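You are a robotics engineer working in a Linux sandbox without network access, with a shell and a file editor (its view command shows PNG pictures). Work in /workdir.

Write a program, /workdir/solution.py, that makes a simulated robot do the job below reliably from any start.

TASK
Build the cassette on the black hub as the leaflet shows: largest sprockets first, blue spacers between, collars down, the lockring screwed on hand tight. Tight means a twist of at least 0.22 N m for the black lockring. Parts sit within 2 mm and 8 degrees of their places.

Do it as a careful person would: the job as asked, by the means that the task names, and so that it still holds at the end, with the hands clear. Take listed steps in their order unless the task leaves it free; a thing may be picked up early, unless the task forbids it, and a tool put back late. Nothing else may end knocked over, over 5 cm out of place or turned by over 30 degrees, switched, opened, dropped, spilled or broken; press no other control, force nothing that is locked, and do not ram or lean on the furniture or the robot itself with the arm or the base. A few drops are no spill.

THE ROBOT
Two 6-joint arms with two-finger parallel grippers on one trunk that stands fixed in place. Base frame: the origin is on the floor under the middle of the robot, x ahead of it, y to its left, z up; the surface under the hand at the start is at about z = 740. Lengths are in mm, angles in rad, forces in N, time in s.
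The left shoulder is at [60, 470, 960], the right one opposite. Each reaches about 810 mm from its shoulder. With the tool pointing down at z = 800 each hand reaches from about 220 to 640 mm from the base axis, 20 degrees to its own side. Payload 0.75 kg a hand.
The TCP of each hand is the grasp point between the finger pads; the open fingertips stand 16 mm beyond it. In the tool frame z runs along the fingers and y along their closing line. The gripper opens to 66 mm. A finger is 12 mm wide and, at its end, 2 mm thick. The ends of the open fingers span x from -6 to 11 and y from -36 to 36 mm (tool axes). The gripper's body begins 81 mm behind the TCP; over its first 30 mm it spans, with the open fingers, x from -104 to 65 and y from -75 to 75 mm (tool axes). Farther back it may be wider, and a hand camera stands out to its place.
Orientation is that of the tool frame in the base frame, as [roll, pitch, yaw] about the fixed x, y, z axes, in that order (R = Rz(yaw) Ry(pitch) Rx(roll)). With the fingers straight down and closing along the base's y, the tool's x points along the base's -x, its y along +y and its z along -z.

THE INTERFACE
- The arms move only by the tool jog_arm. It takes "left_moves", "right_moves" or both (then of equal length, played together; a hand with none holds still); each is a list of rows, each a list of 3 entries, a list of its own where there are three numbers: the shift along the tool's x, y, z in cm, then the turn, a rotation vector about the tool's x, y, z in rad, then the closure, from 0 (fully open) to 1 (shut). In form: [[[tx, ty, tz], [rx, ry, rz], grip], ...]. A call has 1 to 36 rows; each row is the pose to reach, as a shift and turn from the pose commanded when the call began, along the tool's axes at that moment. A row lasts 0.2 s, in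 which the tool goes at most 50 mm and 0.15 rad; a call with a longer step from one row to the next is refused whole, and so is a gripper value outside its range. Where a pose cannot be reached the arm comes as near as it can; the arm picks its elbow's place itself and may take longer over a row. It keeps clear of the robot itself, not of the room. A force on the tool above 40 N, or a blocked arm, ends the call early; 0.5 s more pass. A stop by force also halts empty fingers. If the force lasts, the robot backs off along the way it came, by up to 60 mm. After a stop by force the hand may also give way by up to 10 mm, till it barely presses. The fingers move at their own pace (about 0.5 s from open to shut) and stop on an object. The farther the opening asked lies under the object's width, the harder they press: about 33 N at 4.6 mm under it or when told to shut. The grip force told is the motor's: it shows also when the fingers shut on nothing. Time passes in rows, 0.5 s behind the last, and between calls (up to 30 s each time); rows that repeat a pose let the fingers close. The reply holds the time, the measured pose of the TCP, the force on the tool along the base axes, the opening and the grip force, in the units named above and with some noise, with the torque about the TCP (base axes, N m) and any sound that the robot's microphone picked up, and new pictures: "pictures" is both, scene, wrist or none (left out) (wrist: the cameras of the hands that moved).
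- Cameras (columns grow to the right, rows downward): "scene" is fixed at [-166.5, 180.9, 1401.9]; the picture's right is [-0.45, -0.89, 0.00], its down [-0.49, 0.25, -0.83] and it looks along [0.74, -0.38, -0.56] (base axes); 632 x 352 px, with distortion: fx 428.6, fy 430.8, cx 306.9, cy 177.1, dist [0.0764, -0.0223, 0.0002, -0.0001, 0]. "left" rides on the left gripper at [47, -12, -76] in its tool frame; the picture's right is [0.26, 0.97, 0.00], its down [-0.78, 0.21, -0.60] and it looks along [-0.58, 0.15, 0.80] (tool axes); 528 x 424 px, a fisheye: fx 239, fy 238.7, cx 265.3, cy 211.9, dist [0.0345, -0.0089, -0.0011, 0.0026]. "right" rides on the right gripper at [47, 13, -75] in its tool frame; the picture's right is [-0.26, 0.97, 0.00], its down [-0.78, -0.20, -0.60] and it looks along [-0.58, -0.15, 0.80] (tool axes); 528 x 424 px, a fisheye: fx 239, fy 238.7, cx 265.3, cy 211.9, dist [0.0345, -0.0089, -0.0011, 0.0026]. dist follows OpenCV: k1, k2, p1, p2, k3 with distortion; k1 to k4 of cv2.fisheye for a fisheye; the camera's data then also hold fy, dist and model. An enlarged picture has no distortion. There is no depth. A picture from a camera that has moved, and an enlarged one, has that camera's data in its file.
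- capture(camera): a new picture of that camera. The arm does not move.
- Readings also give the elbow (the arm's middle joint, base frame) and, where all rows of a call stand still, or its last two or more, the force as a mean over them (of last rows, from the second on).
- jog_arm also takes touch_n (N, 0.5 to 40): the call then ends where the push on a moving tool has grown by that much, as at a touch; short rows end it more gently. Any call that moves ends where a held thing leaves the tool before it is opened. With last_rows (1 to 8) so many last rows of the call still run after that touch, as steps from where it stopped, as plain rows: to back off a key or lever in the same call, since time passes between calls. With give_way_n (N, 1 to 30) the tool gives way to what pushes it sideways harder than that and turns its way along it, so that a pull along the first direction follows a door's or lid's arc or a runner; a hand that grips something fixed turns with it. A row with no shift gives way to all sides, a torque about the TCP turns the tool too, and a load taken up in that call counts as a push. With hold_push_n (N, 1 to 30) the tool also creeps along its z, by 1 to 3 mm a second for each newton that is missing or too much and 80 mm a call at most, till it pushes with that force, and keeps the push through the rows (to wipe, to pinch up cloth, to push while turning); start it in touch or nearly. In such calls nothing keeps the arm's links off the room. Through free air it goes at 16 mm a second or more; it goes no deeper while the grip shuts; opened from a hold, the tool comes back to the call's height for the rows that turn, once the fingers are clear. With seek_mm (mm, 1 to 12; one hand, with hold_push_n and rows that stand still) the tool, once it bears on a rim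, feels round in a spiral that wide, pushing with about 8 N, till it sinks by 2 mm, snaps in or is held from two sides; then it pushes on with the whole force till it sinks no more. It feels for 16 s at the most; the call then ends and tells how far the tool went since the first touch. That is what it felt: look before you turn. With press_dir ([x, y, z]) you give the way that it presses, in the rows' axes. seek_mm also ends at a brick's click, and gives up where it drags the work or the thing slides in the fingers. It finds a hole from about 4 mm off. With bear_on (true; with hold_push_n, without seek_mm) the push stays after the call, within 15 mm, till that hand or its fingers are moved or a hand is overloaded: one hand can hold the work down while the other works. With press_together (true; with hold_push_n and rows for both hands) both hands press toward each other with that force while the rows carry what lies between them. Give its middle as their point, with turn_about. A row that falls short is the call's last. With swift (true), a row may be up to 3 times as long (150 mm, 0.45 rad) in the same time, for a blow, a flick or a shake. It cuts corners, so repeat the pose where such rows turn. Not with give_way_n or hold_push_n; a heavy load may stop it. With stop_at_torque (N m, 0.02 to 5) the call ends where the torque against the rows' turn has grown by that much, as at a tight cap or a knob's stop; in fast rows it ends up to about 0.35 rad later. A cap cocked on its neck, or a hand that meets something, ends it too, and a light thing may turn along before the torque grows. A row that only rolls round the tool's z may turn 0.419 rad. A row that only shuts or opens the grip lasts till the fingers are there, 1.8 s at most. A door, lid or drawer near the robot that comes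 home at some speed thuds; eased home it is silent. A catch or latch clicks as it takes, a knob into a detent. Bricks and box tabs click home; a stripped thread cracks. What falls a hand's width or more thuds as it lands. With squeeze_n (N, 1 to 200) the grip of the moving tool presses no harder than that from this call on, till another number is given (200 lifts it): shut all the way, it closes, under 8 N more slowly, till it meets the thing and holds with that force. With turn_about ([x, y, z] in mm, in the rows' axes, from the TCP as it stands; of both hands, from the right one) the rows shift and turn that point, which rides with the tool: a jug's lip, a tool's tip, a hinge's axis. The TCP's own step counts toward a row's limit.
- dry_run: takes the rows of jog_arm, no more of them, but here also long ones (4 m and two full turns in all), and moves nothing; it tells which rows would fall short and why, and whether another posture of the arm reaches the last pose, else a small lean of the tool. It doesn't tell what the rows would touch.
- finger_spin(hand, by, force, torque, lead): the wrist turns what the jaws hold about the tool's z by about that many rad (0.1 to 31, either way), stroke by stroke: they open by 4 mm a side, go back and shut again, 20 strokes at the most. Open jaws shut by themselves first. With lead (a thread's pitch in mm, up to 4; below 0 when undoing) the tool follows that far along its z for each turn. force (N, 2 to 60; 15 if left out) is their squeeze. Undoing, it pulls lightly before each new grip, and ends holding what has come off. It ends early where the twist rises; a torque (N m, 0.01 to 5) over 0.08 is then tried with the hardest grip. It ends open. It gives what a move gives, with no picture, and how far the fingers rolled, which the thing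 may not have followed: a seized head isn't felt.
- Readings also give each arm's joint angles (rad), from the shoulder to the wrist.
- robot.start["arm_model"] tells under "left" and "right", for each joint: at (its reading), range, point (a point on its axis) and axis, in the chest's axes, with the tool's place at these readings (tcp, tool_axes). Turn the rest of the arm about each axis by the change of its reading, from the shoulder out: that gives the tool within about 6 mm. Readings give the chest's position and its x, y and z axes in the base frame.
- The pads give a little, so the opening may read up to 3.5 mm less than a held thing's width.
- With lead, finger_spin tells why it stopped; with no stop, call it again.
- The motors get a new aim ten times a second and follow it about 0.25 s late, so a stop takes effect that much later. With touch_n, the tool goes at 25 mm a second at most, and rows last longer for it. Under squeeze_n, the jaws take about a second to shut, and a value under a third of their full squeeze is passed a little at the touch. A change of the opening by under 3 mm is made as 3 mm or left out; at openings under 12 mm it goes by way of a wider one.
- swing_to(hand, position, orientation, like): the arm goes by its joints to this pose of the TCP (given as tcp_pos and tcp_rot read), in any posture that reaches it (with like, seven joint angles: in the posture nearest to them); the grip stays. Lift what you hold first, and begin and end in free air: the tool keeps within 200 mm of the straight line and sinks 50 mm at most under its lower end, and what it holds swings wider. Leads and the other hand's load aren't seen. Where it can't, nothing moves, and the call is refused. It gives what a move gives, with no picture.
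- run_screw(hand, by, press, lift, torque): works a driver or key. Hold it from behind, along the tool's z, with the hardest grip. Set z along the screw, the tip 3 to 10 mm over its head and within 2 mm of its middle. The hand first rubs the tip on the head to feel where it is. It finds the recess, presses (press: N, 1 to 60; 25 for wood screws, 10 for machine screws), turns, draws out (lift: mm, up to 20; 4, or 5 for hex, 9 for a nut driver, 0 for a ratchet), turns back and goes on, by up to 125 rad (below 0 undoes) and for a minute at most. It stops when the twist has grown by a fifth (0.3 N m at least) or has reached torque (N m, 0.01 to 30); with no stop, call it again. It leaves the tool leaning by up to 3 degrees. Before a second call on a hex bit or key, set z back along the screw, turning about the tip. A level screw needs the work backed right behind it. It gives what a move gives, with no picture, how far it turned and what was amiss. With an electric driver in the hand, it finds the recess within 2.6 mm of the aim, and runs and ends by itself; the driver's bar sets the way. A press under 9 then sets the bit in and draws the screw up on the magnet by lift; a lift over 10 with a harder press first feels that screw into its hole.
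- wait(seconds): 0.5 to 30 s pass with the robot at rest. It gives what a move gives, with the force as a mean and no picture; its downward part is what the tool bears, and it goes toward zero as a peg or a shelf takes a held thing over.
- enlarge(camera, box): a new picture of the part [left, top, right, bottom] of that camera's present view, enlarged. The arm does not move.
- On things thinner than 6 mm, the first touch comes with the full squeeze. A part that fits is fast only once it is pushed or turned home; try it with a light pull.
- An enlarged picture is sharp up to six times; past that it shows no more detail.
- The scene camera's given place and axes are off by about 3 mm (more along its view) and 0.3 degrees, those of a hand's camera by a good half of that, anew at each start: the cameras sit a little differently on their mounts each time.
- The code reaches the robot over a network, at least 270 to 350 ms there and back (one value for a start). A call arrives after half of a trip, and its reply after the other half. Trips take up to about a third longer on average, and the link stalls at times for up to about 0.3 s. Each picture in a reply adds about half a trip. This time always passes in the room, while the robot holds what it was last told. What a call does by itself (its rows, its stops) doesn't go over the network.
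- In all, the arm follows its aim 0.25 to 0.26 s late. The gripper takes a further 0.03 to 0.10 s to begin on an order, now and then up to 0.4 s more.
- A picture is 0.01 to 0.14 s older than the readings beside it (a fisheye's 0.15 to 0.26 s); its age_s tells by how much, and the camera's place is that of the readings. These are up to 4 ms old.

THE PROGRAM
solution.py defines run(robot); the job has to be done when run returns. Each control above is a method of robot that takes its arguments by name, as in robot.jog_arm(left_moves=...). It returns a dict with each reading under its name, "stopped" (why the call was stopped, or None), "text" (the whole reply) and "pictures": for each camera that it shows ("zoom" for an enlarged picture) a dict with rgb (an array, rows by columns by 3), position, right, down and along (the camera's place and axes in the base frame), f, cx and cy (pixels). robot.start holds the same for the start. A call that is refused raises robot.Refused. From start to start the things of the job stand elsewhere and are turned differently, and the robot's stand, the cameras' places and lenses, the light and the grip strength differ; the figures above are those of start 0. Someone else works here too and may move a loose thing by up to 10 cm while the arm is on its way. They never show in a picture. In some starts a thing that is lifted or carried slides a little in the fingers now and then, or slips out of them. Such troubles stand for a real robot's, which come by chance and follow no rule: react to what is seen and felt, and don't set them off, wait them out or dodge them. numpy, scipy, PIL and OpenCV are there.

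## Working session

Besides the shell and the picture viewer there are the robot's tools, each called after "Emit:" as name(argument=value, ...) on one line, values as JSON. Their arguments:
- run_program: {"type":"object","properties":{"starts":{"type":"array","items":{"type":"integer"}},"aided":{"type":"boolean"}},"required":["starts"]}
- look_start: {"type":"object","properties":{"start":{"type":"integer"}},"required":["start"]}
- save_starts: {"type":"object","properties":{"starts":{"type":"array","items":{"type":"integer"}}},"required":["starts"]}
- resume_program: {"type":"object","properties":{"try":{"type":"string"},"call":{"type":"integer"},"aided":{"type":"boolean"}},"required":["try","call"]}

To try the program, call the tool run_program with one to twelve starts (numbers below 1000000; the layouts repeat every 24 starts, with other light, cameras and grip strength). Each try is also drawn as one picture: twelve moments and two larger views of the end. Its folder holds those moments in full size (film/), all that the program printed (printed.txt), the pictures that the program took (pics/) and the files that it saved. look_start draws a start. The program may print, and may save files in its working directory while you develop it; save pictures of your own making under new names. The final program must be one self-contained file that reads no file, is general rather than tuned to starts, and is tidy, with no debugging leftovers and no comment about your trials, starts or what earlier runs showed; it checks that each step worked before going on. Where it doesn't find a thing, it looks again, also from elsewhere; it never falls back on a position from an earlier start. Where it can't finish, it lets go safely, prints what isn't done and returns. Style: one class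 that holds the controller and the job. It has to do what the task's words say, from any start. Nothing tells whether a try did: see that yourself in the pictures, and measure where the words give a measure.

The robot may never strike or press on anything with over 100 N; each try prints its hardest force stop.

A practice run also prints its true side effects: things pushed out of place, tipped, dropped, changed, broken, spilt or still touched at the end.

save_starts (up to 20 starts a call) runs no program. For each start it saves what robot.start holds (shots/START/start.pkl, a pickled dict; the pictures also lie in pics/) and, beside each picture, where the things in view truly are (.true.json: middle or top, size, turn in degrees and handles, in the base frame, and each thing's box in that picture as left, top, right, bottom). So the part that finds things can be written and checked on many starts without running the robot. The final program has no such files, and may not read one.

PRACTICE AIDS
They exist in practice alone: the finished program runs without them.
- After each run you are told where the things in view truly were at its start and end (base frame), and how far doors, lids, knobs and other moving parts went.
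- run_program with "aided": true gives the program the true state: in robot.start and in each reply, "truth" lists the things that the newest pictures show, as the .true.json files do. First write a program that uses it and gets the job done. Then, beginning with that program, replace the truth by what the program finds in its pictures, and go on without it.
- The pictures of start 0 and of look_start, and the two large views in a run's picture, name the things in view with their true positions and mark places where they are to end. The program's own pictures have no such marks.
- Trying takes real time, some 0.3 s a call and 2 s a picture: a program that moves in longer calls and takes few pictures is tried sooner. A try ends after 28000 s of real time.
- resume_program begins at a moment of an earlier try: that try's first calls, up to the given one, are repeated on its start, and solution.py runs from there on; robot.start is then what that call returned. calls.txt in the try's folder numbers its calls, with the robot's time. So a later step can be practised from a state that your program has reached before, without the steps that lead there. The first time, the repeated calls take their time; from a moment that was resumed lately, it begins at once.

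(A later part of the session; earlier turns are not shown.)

```bash
cd /workdir && cat src/a_head.py src/b_geom.py src/c_cam.py src/zz_probe.py
```

```text
"""Builds the cassette on the black hub.

The hand cameras first survey the bench, which also calibrates both arms.  Each part is then found, gripped,
measured in the fingers, lined up with the splines of the freehub by sight, slid on and checked.  The lockring
is screwed on last.  Lengths are in mm and angles in rad; poses are 4 x 4 matrices.
"""
from contextlib import suppress
from functools import lru_cache
from itertools import islice, product
from types import SimpleNamespace as Record

import cv2
import numpy as np
from scipy.ndimage import map_coordinates
from scipy.spatial.distance import cdist
from scipy.spatial.transform import Rotation

DEG = np.pi / 180
UP = np.array([0.0, 0.0, 1.0])
TABLE_Z = 740.0


# ---------------------------------------------------------------- poses and least squares

def pose(R=None, p=(0, 0, 0)):
    T = np.eye(4)
    if R is not None:
        T[:3, :3] = R
    T[:3, 3] = p
    return T


def shift(x, y, z):
    return pose(p=(x, y, z))


def turn(vector):
    return pose(cv2.Rodrigues(np.array(vector, float))[0])


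def turn_z(angle):
    c, s = np.cos(angle), np.sin(angle)
    return np.array([[c, -s, 0, 0], [s, c, 0, 0], [0, 0, 1, 0], [0, 0, 0, 1]])


def turn_y(angle):
    c, s = np.cos(angle), np.sin(angle)
    return np.array([[c, 0, s, 0], [0, 1, 0, 0], [-s, 0, c, 0], [0, 0, 0, 1]])


POINT_DOWN = turn_y(np.pi)
TURN_OVER = turn((np.pi, 0, 0))


def inverse(T):
    return pose(T[:3, :3].T, -T[:3, :3].T @ T[:3, 3])


def carry(T, points):
    return np.asarray(points, float) @ T[:3, :3].T + T[:3, 3]


def rotvec(T):
    return Rotation.from_matrix(T[:3, :3]).as_rotvec()


def nudged(T, x):
    """T shifted by x[:3] and turned by x[3:6] in its own axes."""
    return T @ pose(turn(x[3:6])[:3, :3], x[:3])


def blend(A, B, share):
    return pose(A[:3, :3] @ turn(share * rotvec(inverse(A) @ B))[:3, :3], A[:3, 3] + share * (B[:3, 3] - A[:3, 3]))


def unit(v):
    v = np.asarray(v, float)
    return v / np.maximum(np.linalg.norm(v, axis=-1, keepdims=True), 1e-9)


def level(angle):
    return np.stack([np.cos(angle), np.sin(angle), np.zeros_like(angle)], -1)


def wrap(angle, period=2 * np.pi):
    return (angle + period / 2) % period - period / 2


def second(pair):
    return pair[1]


def solve(residual, x, spread, scale, rounds=3):
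    """Robust Gauss-Newton fit.  x has a prior of zero with the given spread; residuals over scale count less."""
    x = np.array(x, float)
    free = np.flatnonzero(spread)
    steps = np.eye(len(x))[free] * spread
    for _ in range(rounds):
        r = residual(x)
        J = np.array([residual(x + 1e-3 * step) - r for step in steps]).T * 1e3
        dx = np.zeros(len(free))
        for _ in range(3):
            weight = 1 / (scale ** 2 + (r + J @ dx) ** 2)
            H = J.T @ (J * weight[:, None]) + np.eye(len(free))
            dx = -np.linalg.solve(H, J.T @ (weight * r) + x[free] / spread[free])
        x += dx @ steps
    return x


# ---------------------------------------------------------------- arms

SIDE = {"left": -1, "right": 1}
OTHER = {"left": "right", "right": "left"}
UPPER_ARM = np.array([59.5, 0.0, 300.0])
FOREARM = 300.0
HAND = 199.7
JOINT_RANGE = np.array([[-3.05, 3.05], [-1.81, 1.22], [0.2, 3.1], [-3.05, 3.05], [-1.83, 2.19], [-3.05, 3.05]])
# Errors of an arm: joint zeros (6), bending under weight (2), base pose (6) and camera mount (6).
ERROR_MEAN = np.r_[np.zeros(6), 0.02 * DEG, 0.12 * DEG, np.zeros(12)]
ERROR_SPREAD = np.r_[np.array([1, 1, 1, 2.5, 2.5, 2.5, 0.03, 0.08]) * DEG, [5] * 3, [0.3 * DEG] * 3,
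                     [1.5] * 3, [0.2 * DEG] * 3]


def shoulder(hand):
    return np.array([60.0, -470.0 * SIDE[hand], 960.0])


def outward(hand, point):
    """The heading from the shoulder to point."""
    return np.arctan2(*(point - shoulder(hand))[1::-1])


def links(hand, q):
    """The poses of the elbow, the wrist and the tool."""
    s = SIDE[hand]
    elbow = pose(p=shoulder(hand)) @ turn_z(s * q[0]) @ turn_y(q[1]) @ pose(p=UPPER_ARM)
    wrist = elbow @ turn_y(q[2]) @ shift(0, 0, FOREARM)
    return elbow, wrist, wrist @ turn_z(s * q[3]) @ turn_y(q[4]) @ turn_z(s * q[5]) @ shift(0, 0, HAND)


def forward(hand, q):
    return links(hand, q)[2]


def joints_for(hand, T):
    """The joint angles, elbow up and wrist bent down, that put the tool at T; None if it is too far."""
    s = SIDE[hand]
    w = T[:3, 3] - HAND * T[:3, 2] - shoulder(hand)
    upper, offset = np.linalg.norm(UPPER_ARM), np.arctan2(UPPER_ARM[0], UPPER_ARM[2])
    cosine = (w @ w - upper ** 2 - FOREARM ** 2) / (2 * upper * FOREARM)
    if abs(cosine) > 1:
        return None
    bend, heading = np.arccos(cosine), np.arctan2(w[1], w[0])
    lean = np.arctan2(np.hypot(w[0], w[1]), w[2]) - np.arctan2(FOREARM * np.sin(bend), upper + FOREARM * cosine)
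    M = (turn_z(heading) @ turn_y(lean + bend)).T @ pose(T[:3, :3])
    return np.array([s * heading, lean - offset, bend + offset, s * np.arctan2(M[1, 2], M[0, 2]),
                     np.arccos(np.clip(M[2, 2], -1, 1)), s * np.arctan2(M[2, 1], -M[2, 0])])


def in_rows(hand, a, b, pieces=1):
    """Joints along the line from a to b, so close together that each is one row's step."""
    line = np.linspace(a, b, pieces + 1)
    steps = [inverse(forward(hand, p)) @ forward(hand, q) for p, q in zip(line, line[1:])]
    if all(np.linalg.norm(step[:3, 3]) < 42 and np.linalg.norm(rotvec(step)) < 0.135 for step in steps):
        return list(line[1:])
    return in_rows(hand, a, b, pieces + 1)


def joint_margin(q):
    """How far the arm is from a joint's end, from full stretch and from a straight wrist."""
    if q is None:
        return -1.0
    to_ends = np.minimum(q - JOINT_RANGE[:, 0], JOINT_RANGE[:, 1] - q) * (1, 6, 1, 1, 1, 1)
    return min(to_ends.min(), q[4] - 0.1)


def weight_torques(hand, q, load=0.0):
    """The torque of the arm's weight and of a load (kg) at the shoulder and the elbow (N m)."""
    elbow, wrist, tool = links(hand, q)
    out = level(SIDE[hand] * q[0]) / 1000
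    e, w, h, t = (np.vstack([elbow[:3, 3], wrist[:3, 3], carry(tool, [(0, 0, -110), (0, 0, 40)])]) - shoulder(hand)) @ out
    return 9.81 * np.array([0.4 * e + 0.35 * (e + w) + 0.9 * h + load * t, 0.35 * (w - e) + 0.9 * (h - e) + load * (t - e)])


def joint_errors(hand, q, errors):
    return errors[:6] + np.r_[0, errors[6:8] * weight_torques(hand, q), 0, 0, 0]


def base_error(hand, errors):
    return nudged(pose(p=shoulder(hand)), errors[8:14]) @ pose(p=-shoulder(hand))


def true_tool(hand, q, errors):
    return base_error(hand, errors) @ forward(hand, q + joint_errors(hand, q, errors))


def true_joints(hand, T, errors):
    """The readings at which the tool is truly at T."""
    q = joints_for(hand, inverse(base_error(hand, errors)) @ T)
    return None if q is None else q - joint_errors(hand, q, errors)


def true_camera(view, errors):
    return true_tool(view.hand, view.q, errors) @ nudged(view.mount, errors[14:20])


def read_joints(hand, reply):
    """The joint readings, refined by the finer reading of the tool's pose."""
    q = np.delete(reply[hand + "_joint angles"], 2)
    goal = pose(Rotation.from_euler("xyz", reply[hand + "_tcp_rot"]).as_matrix(), reply[hand + "_tcp_pos"])

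    def residual(x):
        off = inverse(goal) @ forward(hand, q + x)
        return np.r_[off[:3, 3] / 0.15, rotvec(off) / 0.0007] / 10

    return q + solve(residual, np.zeros(6), np.full(6, 0.001), 0.1, rounds=1)


# ---------------------------------------------------------------- pictures

def picture_pose(picture):
    axes = np.array([picture["right"], picture["down"], picture["along"]], float).T
    return pose(Rotation.from_matrix(axes).as_matrix(), picture["position"])


def make_view(picture, hand, q, balance=None):
    """A hand camera's picture with its lens data, and its colours in units of the bench's grey."""
    rgb = cv2.GaussianBlur(np.asarray(picture["rgb"], np.float32), (0, 0), 0.7 if "dist" in picture else 1.0)
    if balance is None:
        top = rgb.max(2)
        plain = (rgb.sum(2) > 150) & (top - rgb.min(2) < 0.3 * top) & (top < 245)
        balance = np.median(rgb[plain], 0) if plain.sum() > 500 else np.full(3, 128, np.float32)
    T = picture_pose(picture)
    return Record(hand=hand, q=q, mount=inverse(forward(hand, q)) @ T, T=T, rgb=rgb / balance, balance=balance,
                  focal=np.array([picture["f"], picture.get("fy", picture["f"])]),
                  centre=np.array([picture["cx"], picture["cy"]]), fisheye=picture.get("dist"))


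def fisheye_radius(angle, k):
    a2 = angle ** 2
    return angle * (1 + a2 * (k[0] + a2 * (k[1] + a2 * (k[2] + a2 * k[3]))))


def project(view, points, T=None):
    T = view.T if T is None else T
    c = (np.asarray(points, float) - T[:3, 3]) @ T[:3, :3]
    if view.fisheye is None:
        scale = 1 / np.maximum(c[..., 2], 1e-3)
    else:
        r = np.maximum(np.hypot(c[..., 0], c[..., 1]), 1e-9)
        scale = fisheye_radius(np.minimum(np.arctan2(r, c[..., 2]), 1.5), view.fisheye) / r
    return c[..., :2] * scale[..., None] * view.focal + view.centre


def sample(image, pixels, fill=0.0):
    where = [pixels[..., 1], pixels[..., 0]]
    if image.ndim == 2:
        return map_coordinates(image, where, order=1, cval=fill)
    return np.stack([map_coordinates(image[..., c], where, order=1, cval=fill) for c in range(image.shape[2])], -1)


def plane_image(view, T, half, step):
    """The picture as it would be painted on the x-y plane of T, for +-half mm about its origin."""
    ticks = np.arange(-round(half / step), round(half / step) + 1) * step
    x, y = np.meshgrid(ticks, ticks)
    pixels = project(view, carry(T, np.stack([x, y, np.zeros_like(x)], -1))).astype(np.float32)
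    return cv2.remap(view.rgb, pixels[..., 0], pixels[..., 1], cv2.INTER_LINEAR)


def tint(rgb, colour):
    """About 1 where the colour is seen and about 0 on anything grey, whatever the brightness."""
    r, g, b = np.moveaxis(rgb, -1, 0)
    total = r + g + b + 0.12
    if colour == "wood":
        return np.minimum(r - b, 4 * (g - b)) / total / 0.25
    if colour == "blue":
        return (b - r) / total / 0.2
    return (r - 2 * g + b) / total / 0.5


def edge_normals(view, points, tangents):
    """Pixels of edge points, and the unit normals there: to the right of the tangent, seen from the camera."""
    pixels = project(view, points)
    along = unit(project(view, points + 0.2 * tangents) - pixels)
    return pixels, np.stack([-along[:, 1], along[:, 0]], -1)


def peaks(strength, offsets, allowed, reach):
    """The best allowed peak in each row, near ones preferred: its offset and its strength."""
    inner = strength[:, 1:-1]
    is_peak = (inner >= strength[:, :-2]) & (inner >= strength[:, 2:]) & allowed[:, 1:-1]
    k = 1 + np.argmax(np.where(is_peak, inner * (1 - 0.4 * (offsets[1:-1] / reach) ** 2), 0), 1)
    rows = np.arange(len(k))
    before, at, after = strength[rows, k - 1], strength[rows, k], strength[rows, k + 1]
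    fine = 0.5 * (before - after) / np.minimum(before - 2 * at + after, -1e-6)
    return offsets[k] + (offsets[1] - offsets[0]) * np.clip(fine, -1, 1), at * is_peak[rows, k - 1]


def colour_edges(view, points, tangents, colour, reach):
    """Where a coloured thing ends against the bright bench, within reach pixels of these outline points."""
    pixels, normals = edge_normals(view, points, tangents)
    offsets = np.arange(-reach - 4, reach + 4.01, 0.5)
    rgb = sample(view.rgb, pixels[:, None] + normals[:, None] * offsets[:, None])
    cue = tint(rgb, colour)
    allowed = (cue[:, 2:-14] > 0.45) & (np.abs(cue[:, 14:-2]) < 0.4) & (rgb[:, 16:].mean(-1) > 0.3)
    offset, strength = peaks(cue[:, 6:-10] - cue[:, 10:-6], offsets[8:-8], allowed, reach)
    return Record(pixels=pixels + normals * offset[:, None], normals=normals, seen=strength > 0.25)


def edge_misses(view, points, edges, T=None):
    return ((project(view, points, T) - edges.pixels) * edges.normals).sum(1)[edges.seen]
def dropper(job,plan):
    spy=job.robot; real=Spy.__getattr__(spy,'jog_arm')
    def jog_arm(**k):
        hand='left' if 'left_moves' in k else 'right'; rows=k[hand+'_moves']; part=job.arms[hand].load
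        if part and part.name in plan and len(rows)>4:
            n=plan[part.name]; plan[part.name]-=len(rows)
            if n<len(rows)-2 or plan[part.name]<=0:
                del plan[part.name]; n=max(1,min(n,len(rows)-2)); c=max(0,1-(job.opening(hand)+12)/66)
                r=real(**{hand+'_moves':rows[:n-1]+[[a,b,c] for a,b,_ in rows[n-1:n+2]]})
                r=real(**{hand+'_moves':[[[0,0,0],[0,0,0],c]]*2}); job.note(r)
                say('## drop',part.name,(job.tool(hand)@job.arms[hand].held)[:3,3],(job.tool(hand)@job.arms[hand].held)[:3,2])
                r=real(**{hand+'_moves':[[[0,0,-1],[0,0,0],c]]*2+[[[0,0,-1],[0,0,0],1.0]]*4})
                return {**r,'stopped':'probe'}
        return real(**k)
    spy.jog_arm=jog_arm
def probe(job):
    rng=np.random.default_rng(int(job.robot.start['left_tcp_pos'][0]*10)+SEED)
    dropper(job,{p.name:int(rng.integers(*ROWS)) for p in job.parts if rng.random()<SHARE or p.teeth==30})
    for hand in SIDE: job.fix_aim(hand, job.arms[hand].q)
    job.insist(4,job.survey); job.insist(4,job.find_hub); mark(job,'surveyed')
    for k,part in enumerate(job.parts[:COUNT]):
        try: job.insist(7,job.mount,part)
        except RuntimeError as e:
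            say('## GAVE UP',part.name,e,part.state)
            job.insist(3,job.clear_hands)
            if part.state!='fitted':
                part.state='gone'
                for later in job.parts[k+1:-1]: later.bottom-=part.height
    job.insist(3,job.clear_hands)
SEED,SHARE,COUNT,ROWS=2,1.0,1,(5,55)
run=dev(probe)
```

```bash
cd /workdir && cat src/m_job.py
```

```text
# ---------------------------------------------------------------- the robot and the job

# How far each joint hangs from its aim at rest, and how far it trails while it moves.
SAG = np.array([0.0, 0.175, 0.11, 0.0, 0.0, 0.0]) * DEG
FRICTION = np.array([0.13, 0.145, 0.09, 0.2, 0.25, 0.2]) * DEG
# Within its friction a joint creeps toward its aim, with these time constants (s).
CREEP = np.array([4.0, 35.0, 6.0, 4.0, 4.0, 4.0])
SHOULDER = np.array([0, 0.1, 0, 0, 0, 0]) * DEG
GOOD_FIT = 0.25  # the share of an outline that a picture has to confirm
STROKE = 55  # degrees that the hand turns to either side when it screws
TIGHT = 0.42  # N m at the wrist at which screwing stops
TIGHT_ENOUGH = 0.29  # N m at the wrist, whose own friction is part of it, for a grip that slips sooner
POOR_GRASP = 0.004  # the score under which a part may be drawn to a better place
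MEETING_POINT = np.array([340.0, -20.0, 930.0])  # where a part changes hands


class CassetteJob:
    """Holds the robot, what is known about the bench and the arms, and the steps of the job.

    A step that goes wrong raises InterruptedError and is tried again; RuntimeError ends the job."""

    def __init__(self, robot):
        self.robot = robot
        self.reply = robot.start
        self.errors = {hand: ERROR_MEAN.copy() for hand in SIDE}
        self.places = {}
        self.parts = cassette_parts()
        self.hub = None
        self.random = np.random.default_rng(0)
        self.arms = {}
        for hand in SIDE:
            q = read_joints(hand, robot.start)
            mount = inverse(forward(hand, q)) @ picture_pose(robot.start["pictures"][hand])
            self.arms[hand] = Record(q=q, aim=q, offset=np.zeros(6), closure=0.0, mount=mount, load=None, held=None)

    # ------------------------------------------------------------ moving

    def note(self, reply):
        self.reply = reply
        for hand, arm in self.arms.items():
            arm.q = read_joints(hand, reply)
        return reply

    def tool(self, hand):
        return true_tool(hand, self.arms[hand].q, self.errors[hand])

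    def joints(self, hand, T):
        q = true_joints(hand, T, self.errors[hand])
        if joint_margin(q) < 0.03:
            raise InterruptedError(f"a pose is out of the {hand} arm's reach")
        return q

    def opening(self, hand):
        return self.reply[hand + "_opening"]

    def lag_scale(self, hand, q, extra=1.0):
        """Friction and sag at the shoulder and the elbow grow with the weight that they bear."""
        load = self.arms[hand].load
        torques = weight_torques(hand, q, extra * load.mass if load else 0.0)
        return np.r_[1.0, np.maximum(torques, 1.0), 1.0, 1.0, 1.0]

    def resting_aim(self, hand, q):
        return q - SAG * self.lag_scale(hand, q, 1.6) - self.arms[hand].offset

    def leading_aim(self, hand, q, speed):
        """The aim at which the joints pass q at this speed."""
        band = FRICTION * self.lag_scale(hand, q)
        return self.resting_aim(hand, q) + np.clip(CREEP * speed, -band, band)

    def fix_aim(self, hand, aim):
        """Gives the arm an absolute aim, so that later relative rows start from a known one."""
        T, self.arms[hand].aim = forward(hand, aim), aim
        self.note(self.robot.swing_to(hand=hand, position=T[:3, 3].tolist(), like=np.insert(aim, 2, 0).tolist(),
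                                      orientation=Rotation.from_matrix(T[:3, :3]).as_euler("xyz").tolist()))

    def play(self, hand, aims, **options):
        """Sends the arm through these joint aims, with more put between those too far apart for one row.  A stop
        is a trouble, except where the arm is called blocked by nothing while its joints are at their aim."""
        arm = self.arms[hand]
        fine = [aim for a, b in zip([arm.aim] + aims, aims) for aim in in_rows(hand, a, b)]
        for k in range(0, len(fine), 24):
            steps = [inverse(forward(hand, arm.aim)) @ forward(hand, aim) for aim in fine[k:k + 24]]
            rows = [[(step[:3, 3] / 10).tolist(), rotvec(step).tolist(), arm.closure] for step in steps]
            reply = self.note(self.robot.jog_arm(**{hand + "_moves": rows}, **options))
            arm.aim = fine[k:k + 24][-1]
            trouble = reply["stopped"] or next((key for key in reply if "out of reach" in key), None)
            arrived = np.abs(arm.q - arm.aim).max() < 1.5 * DEG
            if trouble:
                self.fix_aim(hand, self.resting_aim(hand, arm.q))
            self.check_loads()
            if trouble and not ("was blocked;" in trouble and arrived):
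                raise InterruptedError(trouble)

    def check_loads(self):
        for hand, arm in self.arms.items():
            part = arm.load
            if part and self.opening(hand) < 0.25:
                arm.load, part.state = None, "lost"
                part.pose = blend(part.pose, self.tool(hand) @ arm.held, 0.3)
                raise InterruptedError(f"the {part.name} left the fingers")
            if part:
                part.pose = self.tool(hand) @ arm.held

    def follow(self, hand, path, rest=True):
        """Makes the joints themselves run through path, a pose a row."""
        arm = self.arms[hand]
        speeds = np.diff([arm.q] + path, axis=0) / 0.2
        aims = [self.leading_aim(hand, q, speed) for q, speed in zip([arm.q] + path, [speeds[0], *speeds])]
        self.play(hand, aims + ([aims[-1], self.resting_aim(hand, path[-1])] if rest else []))

    def swing(self, hand, q):
        """Goes to q along a straight line of the joints, starting and ending gently."""
        start = self.arms[hand].q
        poses = [forward(hand, start + (q - start) * share) for share in np.linspace(0, 1, 9)]
        steps = [inverse(a) @ b for a, b in zip(poses, poses[1:])]
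        longest = max(max(np.linalg.norm(s[:3, 3]) / 36, np.linalg.norm(rotvec(s)) / 0.125) for s in steps)
        count = int(max(8 * longest, np.abs(q - start).max() / 0.14)) + 1
        shares = np.cumsum(np.r_[0.3, 0.7, np.ones(count - 1), 0.6, 0.25, 0.08])
        self.follow(hand, [start + (q - start) * share / shares[-1] for share in shares])

    def glide(self, hand, goal, step, rest=True):
        """Takes the tool straight to goal, by so many mm a row."""
        start = self.tool(hand)
        off = inverse(start) @ goal
        count = int(max(np.linalg.norm(off[:3, 3]), 200 * np.linalg.norm(rotvec(off))) / step) + 1
        self.follow(hand, [self.joints(hand, blend(start, goal, (k + 1) / count)) for k in range(count)], rest)

    def creep(self, hand, goal):
        """One step of feedback on the joint readings toward the joints goal; it learns where the joints hang."""
        arm = self.arms[hand]
        before, band = arm.q, FRICTION * self.lag_scale(hand, goal)
        miss = goal - before
        limit = band * np.where(np.abs(miss) > 0.2 * DEG, 0.95, 0.7)
        lead = np.clip(miss * (CREEP - 1) / 3, -limit, limit)
        self.play(hand, [self.resting_aim(hand, goal) + lead])
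        arm.offset += np.r_[1, 0, 1, 1, 1, 1] * 0.15 * np.clip((arm.q - before) * CREEP - miss - lead, -band, band)

    def settle(self, hand, goal, point, sideways, heights, lift=0.0, tries=12):
        """Creeps till this point of the tool is within sideways mm of where the pose goal puts it, and within
        heights above that.  With lift, the shoulder alone keeps the tool so many mm higher."""
        q, aim = self.joints(hand, goal), carry(goal, point)
        rise = carry(true_tool(hand, q - SHOULDER, self.errors[hand]), point) - aim
        for k in range(tries):
            miss = carry(self.tool(hand), point) - aim
            across = np.linalg.norm(miss - rise * miss[2] / rise[2])
            if across < sideways + 0.025 * k and heights[0] < miss[2] < heights[1]:
                break
            self.creep(hand, q - SHOULDER * lift / rise[2])
        say('    settled', k, across, miss[2])  # dev

    def rest(self, hand):
        self.play(hand, [self.resting_aim(hand, self.arms[hand].q)] * 2)

    def grip(self, hand, width, squeeze=200, down_to=None):
        """Opens or shuts the fingers while the arm rests where it is, or bears down to a pose; returns the opening."""
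        arm = self.arms[hand]
        arm.closure = float(np.clip(1 - width / OPEN_WIDTH, 0, 1))
        aim = (self.resting_aim(hand, arm.q) if down_to is None else
               self.leading_aim(hand, self.joints(hand, down_to), 10 * SHOULDER))
        self.play(hand, [aim] * 3, squeeze_n=squeeze)
        return self.opening(hand)

    # ------------------------------------------------------------ keeping clear of things

    def body(self, hand, q):
        """Balls that cover the arm at the joints q, with its load."""
        arm = self.arms[hand]
        balls = arm_balls(hand, q, self.errors[hand], self.opening(hand))
        if not arm.load:
            return balls
        return np.vstack([balls, part_balls(arm.load, true_tool(hand, q, self.errors[hand]) @ arm.held)])

    def things(self, but=None, hub=True):
        """What stands on the bench: the slabs, the parts, and the hub with what is on it."""
        balls = [[[*carry(self.hub, (0, 0, -z)), r] for z, r in ((10, 20), (40, 28), (75, 26), (120, 35)) if hub or z > 99]]
        balls += [part_balls(part, part.pose) for part in self.parts if part is not but
                  and (part.state in ("home", "found") or part.state == "fitted" and hub)]
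        return Record(balls=np.vstack(balls), boxes=bench_boxes(self.places, self.parts),
                      front=leaflet_front(self.places, self.parts))

    def obstacles(self, hand):
        return beside(self.things(), self.body(OTHER[hand], self.arms[OTHER[hand]].q))

    def route(self, hand, goal):
        """The stops of a short, low and near way to the joints goal that keeps clear of things."""
        others, start = self.obstacles(hand), self.arms[hand].q
        ends = [clearance(self.body(hand, q), others) - 3 for q in (start, goal)]

        def shortfall(stops, limit):
            path = [a + (b - a) * share for a, b in zip(stops, stops[1:])
                    for share in np.linspace(0, 1, 4 + int(np.abs(b - a).max() / 0.05))]
            lack = 0.0
            for q in self.random.permutation(path):
                wanted = min(20, ends[0] + 50 * np.abs(q - start).max(), ends[1] + 50 * np.abs(q - goal).max())
                lack = max(lack, wanted - clearance(self.body(hand, q), others))
                if lack > limit:
                    break
            return lack

        def clear_of(q, up, back):
            return np.clip(q + np.r_[0, -(up + back) / 550, back / 350, 0, 0, 0], *(JOINT_RANGE + (0.1, -0.1)).T)

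        def effort(stops):
            held = self.arms[hand].held[:3, 3] if self.arms[hand].load else np.zeros(3)
            far, _, high = np.max([carry(forward(hand, a + (b - a) * share), held) for a, b in zip(stops, stops[1:])
                                   for share in np.linspace(0, 1, 5)], 0)
            return far / 50 + high / 100 + (0.3 + np.abs(np.diff(stops, axis=0) * (3, 3, 2, 1, 1, 1)).max(1)).sum()

        middle, park = (start + goal) / 2, self.park_joints(hand)
        vias = [[clear_of(q, up, back) for q in via] for up in (20, 50, 90, 130, 170, 230) for back in (0, 80, 180)
                for via in ([goal], [start], [middle], [start, goal], [start, middle, goal])]
        vias += [[], [park], [clear_of(start, 80, 0), park, clear_of(goal, 80, 0)]]
        ways = sorted(([start] + via + [goal] for via in vias), key=effort)
        best, least = ways[0], np.inf
        for stops in ways:
            lack = shortfall(stops, least)
            if lack < least:
                best, least = stops, lack
            if lack <= 0:
                break
        if least > 0: say('  route lacks', hand, least, len(best), np.array(ends))  # dev
        return best[1:]

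    def travel(self, hand, goal):
        self.arms[hand].offset = np.zeros(6)
        if np.abs(goal - self.arms[hand].q).max() > 0.03:
            for q in self.route(hand, goal):
                self.swing(hand, q)

    @staticmethod
    def park_joints(hand):
        return joints_for(hand, shift(300, -420 * SIDE[hand], 1080) @ POINT_DOWN)

    def park(self, hand):
        self.travel(hand, self.park_joints(hand))

    def ease(self, hand, T, others, opening):
        """Up to 1, how comfortably the arm holds the tool at T; below 0 if it cannot."""
        q = true_joints(hand, T, self.errors[hand])
        if joint_margin(q) < 0.15:
            return -1.0
        room = clearance(np.delete(arm_balls(hand, q, self.errors[hand], opening), FINGER_TIPS, 0), others)
        margin = min(joint_margin(q), JOINT_RANGE[1, 1] - q[1])
        return min(margin / 0.7, np.interp(room, (-23, -8, 0, 15), (-1, 0, 0.03, 1))) * (1 - 0.05 * np.abs(q[3::2]).sum())

    # ------------------------------------------------------------ looking

    def look(self, hand):
        arm = self.arms[hand]
        arm.lens = make_view(self.robot.capture(camera=hand)["pictures"][hand], hand, arm.q)
        return self.placed(arm.lens)

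    def placed(self, view):
        view.T = true_camera(view, self.errors[view.hand])
        mask_fingers(view, [corners for hand in SIDE for corners in finger_corners(self.tool(hand), self.opening(hand))])
        return view

    def zoom(self, hand, point, radius):
        """An enlarged picture of the ball of this radius about point."""
        arm = self.arms[hand]
        T = self.tool(hand) @ nudged(arm.mount, self.errors[hand][14:20])
        sight = unit(point - T[:3, 3])
        across = unit(np.cross(sight, T[:3, 1]))
        ring = level(np.arange(8) * np.pi / 4)[:, :2] @ [across, np.cross(sight, across)]
        pixels = project(arm.lens, point + radius * ring, T)
        size = np.array(arm.lens.rgb.shape[1::-1])
        box = np.r_[np.clip(pixels.min(0), 0, size - 40), np.clip(pixels.max(0), 40, size)]
        picture = self.robot.enlarge(camera=hand, box=[int(round(v)) for v in box])["pictures"]["zoom"]
        return self.placed(make_view(picture, hand, arm.q, arm.lens.balance))

    def camera_joints(self, hand, point, sight, distance, above, step):
        """All joints that put the camera so far from point, looking along sight, with point above the picture's middle."""
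        sight = unit(sight)
        across = unit(np.cross(sight, (0.3, 0.2, 0.1)))
        eye = pose(np.c_[across, np.cross(sight, across), sight], point - distance * sight)
        to_tool = turn((-above, 0, 0)) @ inverse(self.arms[hand].mount)
        options = [true_joints(hand, eye @ turn_z(angle * DEG) @ to_tool, self.errors[hand]) for angle in range(0, 360, step)]
        return [q for q in options if joint_margin(q) > 0.12 and abs(q[3]) < 2]

    def viewpoint(self, hand, point, sights, distance):
        """Joints at which the camera looks at point along one of these sights, the earlier ones preferred."""
        others, now, options = self.obstacles(hand), self.arms[hand].q, []
        for k, sight in enumerate(sights):
            for q in self.camera_joints(hand, point, sight, distance, 22 * DEG, 15):
                room = clearance(self.body(hand, q), others)
                if joint_margin(q) > 0.2 and room > 15:
                    options.append((q, min(joint_margin(q), 0.55) + min(room, 35) / 100 - 0.3 * k / len(sights)
                                    - 0.06 * np.abs(q - now).max()))
        return max(options, key=second, default=(None, 0))[0]

    def aim_camera(self, hand, point, sights, distance):
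        q = self.viewpoint(hand, point, sights, distance)
        if q is None:
            raise InterruptedError(f"the {hand} camera has no room to look")
        self.travel(hand, q)

    @staticmethod
    def slant_sights(hand, point, lean, first=0):
        out = outward(hand, point)
        return [lean * level(out + (first + a) * DEG) - UP for a in (0, 30, -30, 60, -60, 100, -100)]

    # ------------------------------------------------------------ finding the things on the bench

    def overview(self, names):
        """Looks over the bench, from one place after another, till one picture shows these slabs."""
        for x, y, z in ((350, -140, 1080), (400, -60, 1120), (330, -220, 1100), (300, -100, 1150)):
            self.swing("right", self.joints("right", shift(x, y, z) @ POINT_DOWN))
            view = self.look("right")
            places = find_slabs([view])
            if all(name in places for name in names):
                return view, places
        raise InterruptedError("the boards and the hub's foot are not all to be seen")

    def survey(self):
        """Finds the board, the holder and the hub's foot, and calibrates each arm on them."""
        self.swing("left", self.park_joints("left"))
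        view, self.places = self.overview(SLABS)
        views = [view]
        adjust_bench(views, self.places, self.errors, (12, 8, 5, 3))
        for hand, name in (("right", "board"), ("left", "holder")):
            point = np.r_[(self.places["foot"][:2] + self.places[name][:2]) / 2, TABLE_Z]
            out = level(outward(hand, point))
            side = np.cross(UP, out) * SIDE[hand]
            for lean, sideways, distance, roll in ((0.3, 0, 340, 0), (0.5, 0.5, 340, 1.3), (1.1, 0, 340, 0.2),
                                                   (0.5, -0.5, 340, -1.3), (0.15, 0, 300, -2.2)):
                options = self.camera_joints(hand, point, lean * out + sideways * side - UP, distance, 18 * DEG, 6)
                if options:
                    self.swing(hand, min(options, key=lambda q: abs(q[5] - roll) + 0.4 * abs(q[3])))
                    views.append(self.look(hand))
                    align_view(views[-1], self.places)
                    counts = adjust_bench(views, self.places, self.errors, (8, 4, 2.5))
            self.swing(hand, self.park_joints(hand))
            say('survey', hand, [tuple(c.values()) for c in counts])  # dev
            own = [count for view, count in zip(views, counts) if view.hand == hand]
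            if sum(count[name] >= 15 and count["foot"] >= 8 for count in own) < 3:
                raise InterruptedError(f"the pictures of the {name} do not agree")
        for name in ("board", "holder"):
            self.put_slab(name, self.places[name])

    def put_slab(self, name, place):
        self.places[name] = place
        for part in self.parts:
            if part.slab == name and part.state == "home":
                part.pose = slab_pose(place) @ part.home

    def find_slab(self, name):
        """Looks for a slab that is no longer where it was."""
        for hand in SIDE:
            self.park(hand)
        view, places = self.overview([name])
        old = self.places[name]
        place = np.r_[places[name][:2], old[2] + wrap(places[name][2] - old[2], np.pi)]
        self.put_slab(name, fit_slab(view, name, place))
        say('slab', name, self.places[name] - old)  # dev

    def find_hub(self):
        """Measures the top of the freehub and the direction of its ribs."""
        self.hub = slab_pose(self.places["foot"]) @ shift(0, 0, HUB_HEIGHT)
        top = self.hub[:3, 3]
        rounds, ribs = hub_outlines()
        for first in (0, 40, -40):
            self.aim_camera("right", top, self.slant_sights("right", top, 0.75, first), 150)
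            view = self.zoom("right", top - 10 * UP, 36)
            T = match(view, rounds, deeper(view, self.hub, np.arange(-9, 9.1, 1.5)), 10)
            T = match(view, ribs, [T @ turn_z(k * DEG) for k in range(-20, 20, 2)], 0.4)
            T, share = refine([view], np.vstack([rounds, ribs]), T, [2, 2, 2, 0, 0, 0.05])
            say('hub', T[:3, 3], (inverse(self.hub) @ T)[:3, 3], rotvec(inverse(self.hub) @ T) / DEG, share)  # dev
            if share > 0.45:
                self.hub = T
                return
        raise InterruptedError("the freehub is not to be seen over its foot")

    def see_hub(self, view, covers):
        """The hub's pose as this view shows it behind these covers and the parts on it, and how well it fits."""
        view.covers = covers + [part_cover(part, part.pose) for part in self.parts if part.state == "fitted"][-3:]
        outline = np.vstack(hub_outlines())
        T = match(view, outline, deeper(view, self.hub, np.arange(-6, 6.1, 2)), 9)
        return refine([view], outline, T, [2, 2, 2, 0.001, 0.001, 0.001])
```

```bash
cd /workdir && sed -n 1,330p src/n_job.py
```

```text
    # ------------------------------------------------------------ searching for a part

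    def look_from(self, point, sights, distance):
        """The hand whose camera can look at point along one of its sights, and its joints; the other hand parks."""
        for hand in sorted(SIDE, key=lambda hand: np.linalg.norm(point - shoulder(hand))):
            self.park(OTHER[hand])
            q = self.viewpoint(hand, point, sights(hand), distance)
            if q is not None:
                return hand, q
        return None, None

    def sightings(self, part):
        """Views and poses that may show the part: on the hub and all over the bench, each place from three sides."""
        last, top = part.pose[:3, 3], self.hub[:3, 3]
        cells = [np.array([x, y, TABLE_Z + 5.0]) for x, y in product((-70, 0, 70), repeat=2)]
        stations = [(*last[:2], 0)] + list(product((300, 470, 640), range(-540, 301, 200), [0]))
        areas = [([top - 20 * UP], 190)] + [([station + cell for cell in cells], 270) for station in stations]
        visits = [(np.linalg.norm((np.mean(points, 0) - last)[:2]) + 70 * k, points, distance, lean, first)
                  for points, distance in areas for k, (lean, first) in enumerate(((0.3, 0), (0.7, -70), (0.7, 70)))]
        for _, points, distance, lean, first in sorted(visits, key=lambda visit: visit[0]):
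            middle = np.mean(points, 0)
            hand, q = self.look_from(middle, lambda hand: self.slant_sights(hand, middle, lean, first)
                                     + self.slant_sights(hand, middle, lean + 0.4), distance)
            for point in sorted(points, key=lambda point: np.linalg.norm(point - last)) if hand else []:
                self.park(OTHER[hand])
                self.travel(hand, q)
                view = self.zoom(hand, point + 15 * UP, part.radius + 50)
                for other in self.parts:
                    if other is not part and other.state in ("home", "found"):
                        mask_part(view, other)
                T, share = spot(view, part, point, 45)
                say('  spot', point, T[:3, 3], T[:3, 2], share)  # dev
                keep(view, 'spot', part, T if share > 0.22 else None)  # dev
                if share > GOOD_FIT + 0.03:
                    yield view, T

    def confirm(self, part, first_view, T):
        """The part's pose in a nearer picture from another side, or None if that does not show it."""
        centre, normal = T[:3, 3], T[:3, 2]
        before = unit(centre - first_view.T[:3, 3])
        sights = [unit(lean * level(a * DEG) - UP) for lean in (0.3, 0.65, 1.1) for a in range(0, 360, 30)]
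        sights = sorted((sight for sight in sights if sight @ before < 0.93 and abs(sight @ normal) > 0.45),
                        key=lambda sight: abs(abs(sight @ normal) - 0.85) + 0.5 * sight[2])
        hand, q = self.look_from(centre, lambda hand: sights, 180)
        if hand is None:
            return T
        self.travel(hand, q)
        view, plate = self.zoom(hand, centre, part.radius + 16), T @ shift(0, 0, part.rim)
        T, share = max((close_in(view, part, guess) for guess in (plate, mirrored(first_view, plate))), key=second)
        say('  confirm', T[:3, 3], T[:3, 2], share)  # dev
        keep(view, 'confirm', part, T)  # dev
        return T if share > GOOD_FIT + 0.05 else None

    def search(self, part):
        """Finds a part that was dropped or moved."""
        for view, rough in self.sightings(part):
            T = self.confirm(part, view, rough)
            if T is None:
                continue
            part.state, part.pose, part.tried = "found", T, []
            on_hub = inverse(self.hub) @ T
            if (np.linalg.norm(on_hub[:2, 3]) < 4 and on_hub[2, 2] > 0.995
                    and on_hub[2, 3] - part.height / 2 < max(-3, part.bottom + 2)):
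                self.count_as_fitted(part, 40 * DEG * round(np.arctan2(on_hub[1, 0], on_hub[0, 0]) / (40 * DEG)))
            return
        raise RuntimeError(f"the {part.name} is nowhere to be seen")

    # ------------------------------------------------------------ picking a part up

    def best_heading(self, part, T):
        """The turn about the hub, in steps of one spline, that suits the grasp T best, with its ease."""
        others, opening = self.things(part, hub=False), 10 if part.hand == "left" else 2 * part.radius
        turns = [(a, self.ease(part.hand, self.hub @ shift(0, 0, -5) @ turn_z(a) @ T, others, opening))
                 for a in np.arange(0, 360, 40 if part.teeth else 10) * DEG]
        above = shift(0, 0, self.hover_gap(part) + 12 + part.height / 2)
        return max(((a, ease) for a, ease in turns if ease > 0 and joint_margin(
            true_joints(part.hand, self.hub @ above @ turn_z(a) @ T, self.errors[part.hand])) > 0.08),
            key=second, default=(0.0, -1.0))

    def best_grasp(self, part, where, hand, grasps, others, least=0.0):
        """The grasp that suits the hand best, both with the part at where and at the hub, and its score."""
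        best, detour = None, 0.1 if hand == part.hand else 0.2
        for grasp in grasps:
            T, own = where @ grasp.T, grasp.own and hand == part.hand
            worth = grasp.worth * 0.3 ** sum(alike(T, U, 25) for U in part.tried)
            if worth * (1.2 if own else detour) <= least:
                continue
            here = self.ease(hand, T, others, grasp.spread)
            if worth * here * (1.2 if own else detour) <= least:
                continue
            tips = finger_points(T @ pose(p=2.2 * grasp.press * unit(grasp.back)), (grasp.width, grasp.spread))
            here = min(here, self.ease(hand, T @ pose(p=grasp.back), others, grasp.spread),
                       clearance(tips, others) / 2.5)
            score = worth * here * detour
            if own and worth * here * 1.2 > least:
                grasp.at_hub = grasp.at_hub or self.best_heading(part, grasp.T)[1]
                score = max(score, worth * (min(here, grasp.at_hub) + 0.2 * here * grasp.at_hub))
            if score > least:
                best, least = grasp, score
                grasp.here = here  # dev
        return best, least

    def look_close(self, part, hand, grasp):
        """Measures the part from beside the place where the fingers start toward it.  False if it is not there."""
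        ready, others = part.pose @ grasp.T @ pose(p=grasp.back), self.obstacles(hand)
        poses = [ready, ready @ shift(15, 0, -15)]
        if grasp.kind == "face":
            poses = [ready @ shift(0, SIDE[hand] * y, -back) for y in (90, -110, 60, -80) for back in (0, 30)]
        eases = [min(self.ease(hand, T, others, grasp.spread), 0.4) - 0.03 * k for k, T in enumerate(poses)]
        for k in np.argsort(eases)[::-1][:2]:
            if eases[k] < -0.2 and grasp.kind == "face":
                break
            self.travel(hand, self.joints(hand, poses[k]))
            view = self.zoom(hand, part.pose[:3, 3], part.radius + 12)
            guesses = [part.pose]
            if part.state == "held":
                held = self.arms[OTHER[hand]].held
                guesses += [part.pose @ inverse(held) @ pivoted(held, a * DEG) for a in range(-45, 46, 10)]
            guesses = [T for guess in guesses for T in deeper(view, guess, (0, -5, 5, -10, 10))]
            tilt = 0.05 if part.state != "home" else 0.002 if part.slab == "board" else 0.01
            found, share = either_side(view, part, *find_part(view, part, guesses, 13, 20, [2, 2, 2, tilt, tilt]))
            say('  close', (inverse(part.pose) @ found)[:3, 3], rotvec(inverse(part.pose) @ found) / DEG, share)  # dev
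            keep(view, 'close', part, found)  # dev
            if share > GOOD_FIT:
                if part.state == "home":
                    self.put_slab(part.slab, self.places[part.slab] + np.r_[(found - part.pose)[:2, 3], 0])
                if part.state == "held":
                    self.arms[OTHER[hand]].held = inverse(self.tool(OTHER[hand])) @ found
                part.pose = found
                return True
        return False

    def reach(self, hand, goal, grasp):
        """Moves the tool to goal along the grasp's way in."""
        tips = (0, 0, FINGER_END)
        self.glide(hand, goal @ pose(p=grasp.back), 12)
        self.glide(hand, goal @ pose(p=(3 + grasp.press) * unit(grasp.back)), 4)
        if grasp.press:
            self.settle(hand, goal, tips, 0.7, (3, 7), 5)
        self.settle(hand, goal, tips, 0.7, (-2, 2) if grasp.kind == "face" else (-0.6, 0.6))

    def take(self, part, hand, planned, others):
        """Moves the open fingers onto the part, near the pose planned, and shuts them."""
        near = [grasp for grasp in part.grasps if alike(part.pose @ grasp.T, planned, 25)]
        arm, grasp = self.arms[hand], self.best_grasp(part, part.pose, hand, near, others)[0]
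        if grasp is None:
            raise InterruptedError(f"there is no room to grip the {part.name} as planned")
        say('  take', hand, grasp.kind, grasp.own, grasp.press, grasp.worth, grasp.here, grasp.at_hub)  # dev
        goal = part.pose @ grasp.T
        part.tried.append(goal)
        if abs(self.opening(hand) - grasp.spread) > 3:
            self.grip(hand, grasp.spread)
        self.reach(hand, goal, grasp)
        opening = self.grip(hand, 0, down_to=goal if grasp.press else None)
        say('  gripped', opening, self.reply[hand + '_gripper_force'], (inverse(goal) @ self.tool(hand))[:3, 3], self.reply[hand + '_ft_force'])  # dev
        if not 0.6 * grasp.width - 0.8 < opening < grasp.width + 4:
            self.let_go(hand, grasp.spread, grasp.back)
            raise InterruptedError(f"the fingers missed the {part.name}")
        arm.load, arm.held = part, inverse(self.tool(hand)) @ part.pose
        part.state, part.holder, part.grasp, part.tried, part.tries = "held", hand, grasp, [], 0

    def let_go(self, hand, opening, back):
        self.arms[hand].load = None
        self.grip(hand, opening)
        self.glide(hand, self.tool(hand) @ pose(p=back), 4)

    def best_hand(self, part, where, grasps, least=0.0):
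        """The hand and the grasp that suit the part best where it rests, and their score."""
        best = None, None
        for hand in (part.hand, OTHER[part.hand]):
            grasp, least = self.best_grasp(part, where, hand, grasps, self.things(part), least)
            best = (hand, grasp) if grasp else best
        return *best, least

    def drag_steps(self, part, least):
        """Free shifts of the part to where its grasp scores over least or, with no grasp, toward an arm; best first."""
        others, steps = self.things(part), []
        allowed = overlap(part, part.pose, others) + 6
        for way, length in product(level(np.arange(0, 360, 20) * DEG), (25, 50, 80)):
            path = [pose(p=share * length * way) @ part.pose for share in np.linspace(0, 1, 7)]
            if all(overlap(part, T, others) < allowed for T in path):
                score = min(self.best_hand(part, levelled(path[-1]), part.grasps[::5], least)[2], 5 * POOR_GRASP)
                before, after = (min(np.linalg.norm(T[:3, 3] - shoulder(hand)) for hand in SIDE) for T in path[::6])
                if score > least or not least and before - after > 10:
                    steps.append((length * way, score * (1 - length / 300) + 1e-6 * (before - after)))
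        return [step for step, _ in sorted(steps, key=second, reverse=True)]

    def plan_drag(self, part, least):
        """The hand, the hook and the tool's shift for the best of these shifts that an arm can make."""
        others = self.things(part)

        def score(hand, hook, step):
            return self.best_grasp(part, pose(p=step) @ part.pose, hand, [hook], others)[1]

        options = [(hand, hook) for hand, hook in product(SIDE, hooks(part)) if score(hand, hook, np.zeros(3)) > 0]
        for step in self.drag_steps(part, least):
            best, most = None, 0.0
            for hand, hook in options:
                pull = step + (part.bore - 4) * unit(step)
                if all(score(hand, hook, share * pull) > most for share in (1, 0, 0.33, 0.67)):
                    best, most = (hand, hook, pull), min(score(hand, hook, share * pull) for share in (1, 0, 0.33, 0.67))
            if best:
                return best
        return None

    def drag(self, part, hand, hook, step):
        """Draws the part over the bench with the shut fingers."""
        say('  drag', hand, hook.worth, (part.pose @ hook.T)[:3, 2], (part.pose @ hook.T)[:3, 0], step)  # dev
        self.park(OTHER[hand])
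        self.grip(hand, 36)
        planned = part.pose
        seen, part.state = self.look_close(part, hand, hook), "lost"
        if seen:
            goal = pose(p=(part.pose - planned)[:3, 3]) @ planned @ hook.T
            self.grip(hand, 0)
            self.reach(hand, goal, hook)
            self.glide(hand, pose(p=-3 * UP) @ goal, 3, rest=False)
            self.glide(hand, pose(p=step - 3 * UP) @ goal, 3)
            say('  dragged', (self.tool(hand) - pose(p=step) @ goal)[:3, 3], self.reply[hand + '_ft_force'])  # dev
            part.pose = pose(p=step - (part.bore - 4) * unit(step)) @ part.pose
            self.lift(hand, 30)

    def fetch(self, part):
        """Picks the part up from where it rests."""
        part.tries += 1
        for looked_again in (False, True):
            hand, grasp, score = self.best_hand(part, part.pose, part.grasps)
            awkward = grasp is None or score < POOR_GRASP and part.tries % 3 == 0
            plan = awkward and part.state == "found" and self.plan_drag(part, 2 * score)
            if plan:
                self.drag(part, *plan)
                raise InterruptedError(f"the {part.name} lay where it could not be gripped")
            if grasp is None:
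                part.state = "lost"
                raise InterruptedError(f"there is no room to grip the {part.name}")
            say('  grasp', hand, grasp.kind, grasp.own, grasp.press, grasp.worth, grasp.here, grasp.at_hub, score * 100)  # dev
            planned = part.pose @ grasp.T
            part.tried.append(planned)
            self.park(OTHER[hand])
            self.grip(hand, grasp.spread)
            seen = self.look_close(part, hand, grasp)
            part.tried.pop()
            if seen:
                break
            if looked_again or part.state == "found":
                part.state = "lost"
                raise InterruptedError(f"the {part.name} is not in its place")
            self.find_slab(part.slab)
        rise = 30 if part.state == "home" and part.slab == "board" else 55
        self.take(part, hand, planned, self.things(part))
        self.lift(hand, rise)

    def lift(self, hand, rise):
        """Raises the tool, and draws it in as far as the arm's reach asks."""
        inward = -level(outward(hand, self.tool(hand)[:3, 3]))
        goals = [pose(p=rise * UP + step * inward) @ self.tool(hand) for step in (0, 10, 25)]
        self.glide(hand, max(goals, key=lambda T: min(0.1, joint_margin(true_joints(hand, T, self.errors[hand])))), 6)

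    # ------------------------------------------------------------ changing hands

    def can_slide(self, part):
        """Whether the part is held so that it can be slid on the hub."""
        tool = inverse(self.arms[part.holder].held)
        tips = carry(tool, [(x, 0, FINGER_END) for x in np.linspace(*FINGER_EDGES, 5)])
        bore_free = part.hand == "right" or np.linalg.norm(tips[:, :2], axis=1).min() > 19
        return part.holder == part.hand and part.grasp.own and bore_free and self.best_heading(part, tool)[1] > 0

    def beside_hand(self, part, hand, q):
        return beside(self.things(), arm_balls(hand, q, self.errors[hand], self.opening(hand)))

    def hand_over(self, part):
        """Passes the part to the other hand, in the air between the arms."""
        giver, taker = part.holder, OTHER[part.holder]
        arm, given, things = self.arms[giver], part.grasp, self.things()
        grasps = [grasp for grasp in part.grasps if grasp.own and taker == part.hand or grasp.kind == "face"]
        plan, score = None, 0.0
        for R in Rotation.random(500, self.random).as_matrix():
            T = pose(R, MEETING_POINT) @ inverse(arm.held)
            if self.ease(giver, T, things, self.opening(giver)) > 0.55:
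                q = self.joints(giver, T)
                grasp, score = self.best_grasp(part, T @ arm.held, taker, grasps, self.beside_hand(part, giver, q), score)
                plan, score = ((q, grasp), 1.1 * score) if grasp else (plan, score)
        if plan is None:
            raise InterruptedError(f"the {part.name} cannot change hands")
        q, grasp = plan
        say('  meeting', taker, grasp.kind, grasp.own, grasp.worth, grasp.here, grasp.at_hub, score, q / DEG)  # dev
        self.park(taker)
        self.grip(taker, grasp.spread)
        self.travel(giver, q)
        self.rest(giver)
        planned = part.pose @ grasp.T
        if not self.look_close(part, taker, grasp):
            raise InterruptedError(f"the {part.name} is not to be seen in the fingers")
        self.take(part, taker, planned, self.beside_hand(part, giver, arm.q))
        self.let_go(giver, given.spread, given.back)
        self.park(giver)

    def put_down(self, part):
        """Lays the held part on a free place of the bench, as flat as the grasp allows."""
        hand, things, options = part.holder, self.things(), []
        tool = inverse(self.arms[hand].held)
        for R in Rotation.random(3000, self.random).as_matrix():
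            height = part.radius * np.hypot(*R[2, :2]) + part.height / 2
            T = pose(R, (self.random.uniform(270, 420), self.random.uniform(-350, 250), TABLE_Z + height + 1))
            if (self.ease(hand, T @ tool, things, self.opening(hand)) > 0.4
                    and clearance(part_balls(part, shift(0, 0, 25) @ T) + (0, 0, 0, 15), things) > 0):
                options.append((T @ tool, -height))
        if not options:
            raise RuntimeError(f"there is no room to put the {part.name} down")
        goal = max(options, key=second)[0]
        self.park(OTHER[hand])
        self.travel(hand, self.joints(hand, shift(0, 0, 25) @ goal))
        self.glide(hand, goal, 2)
        part.state = "lost"
        self.let_go(hand, part.grasp.spread, part.grasp.back)

    # ------------------------------------------------------------ sliding a part on

    @staticmethod
    def hover_gap(part):
        """How far over the hub's top the held part leaves the camera a view of it."""
        return 30 if part.kind == "lockring" else 14

    def over_hub(self, part, gap):
        """The tool's pose that holds the part in line with the splines, its underside gap mm over the hub's top."""
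        return part.target @ shift(0, 0, gap + part.height / 2) @ inverse(self.arms[part.hand].held)

    def offset(self, part):
        """Where the middle of the held part's underside is, from the hub's top."""
```

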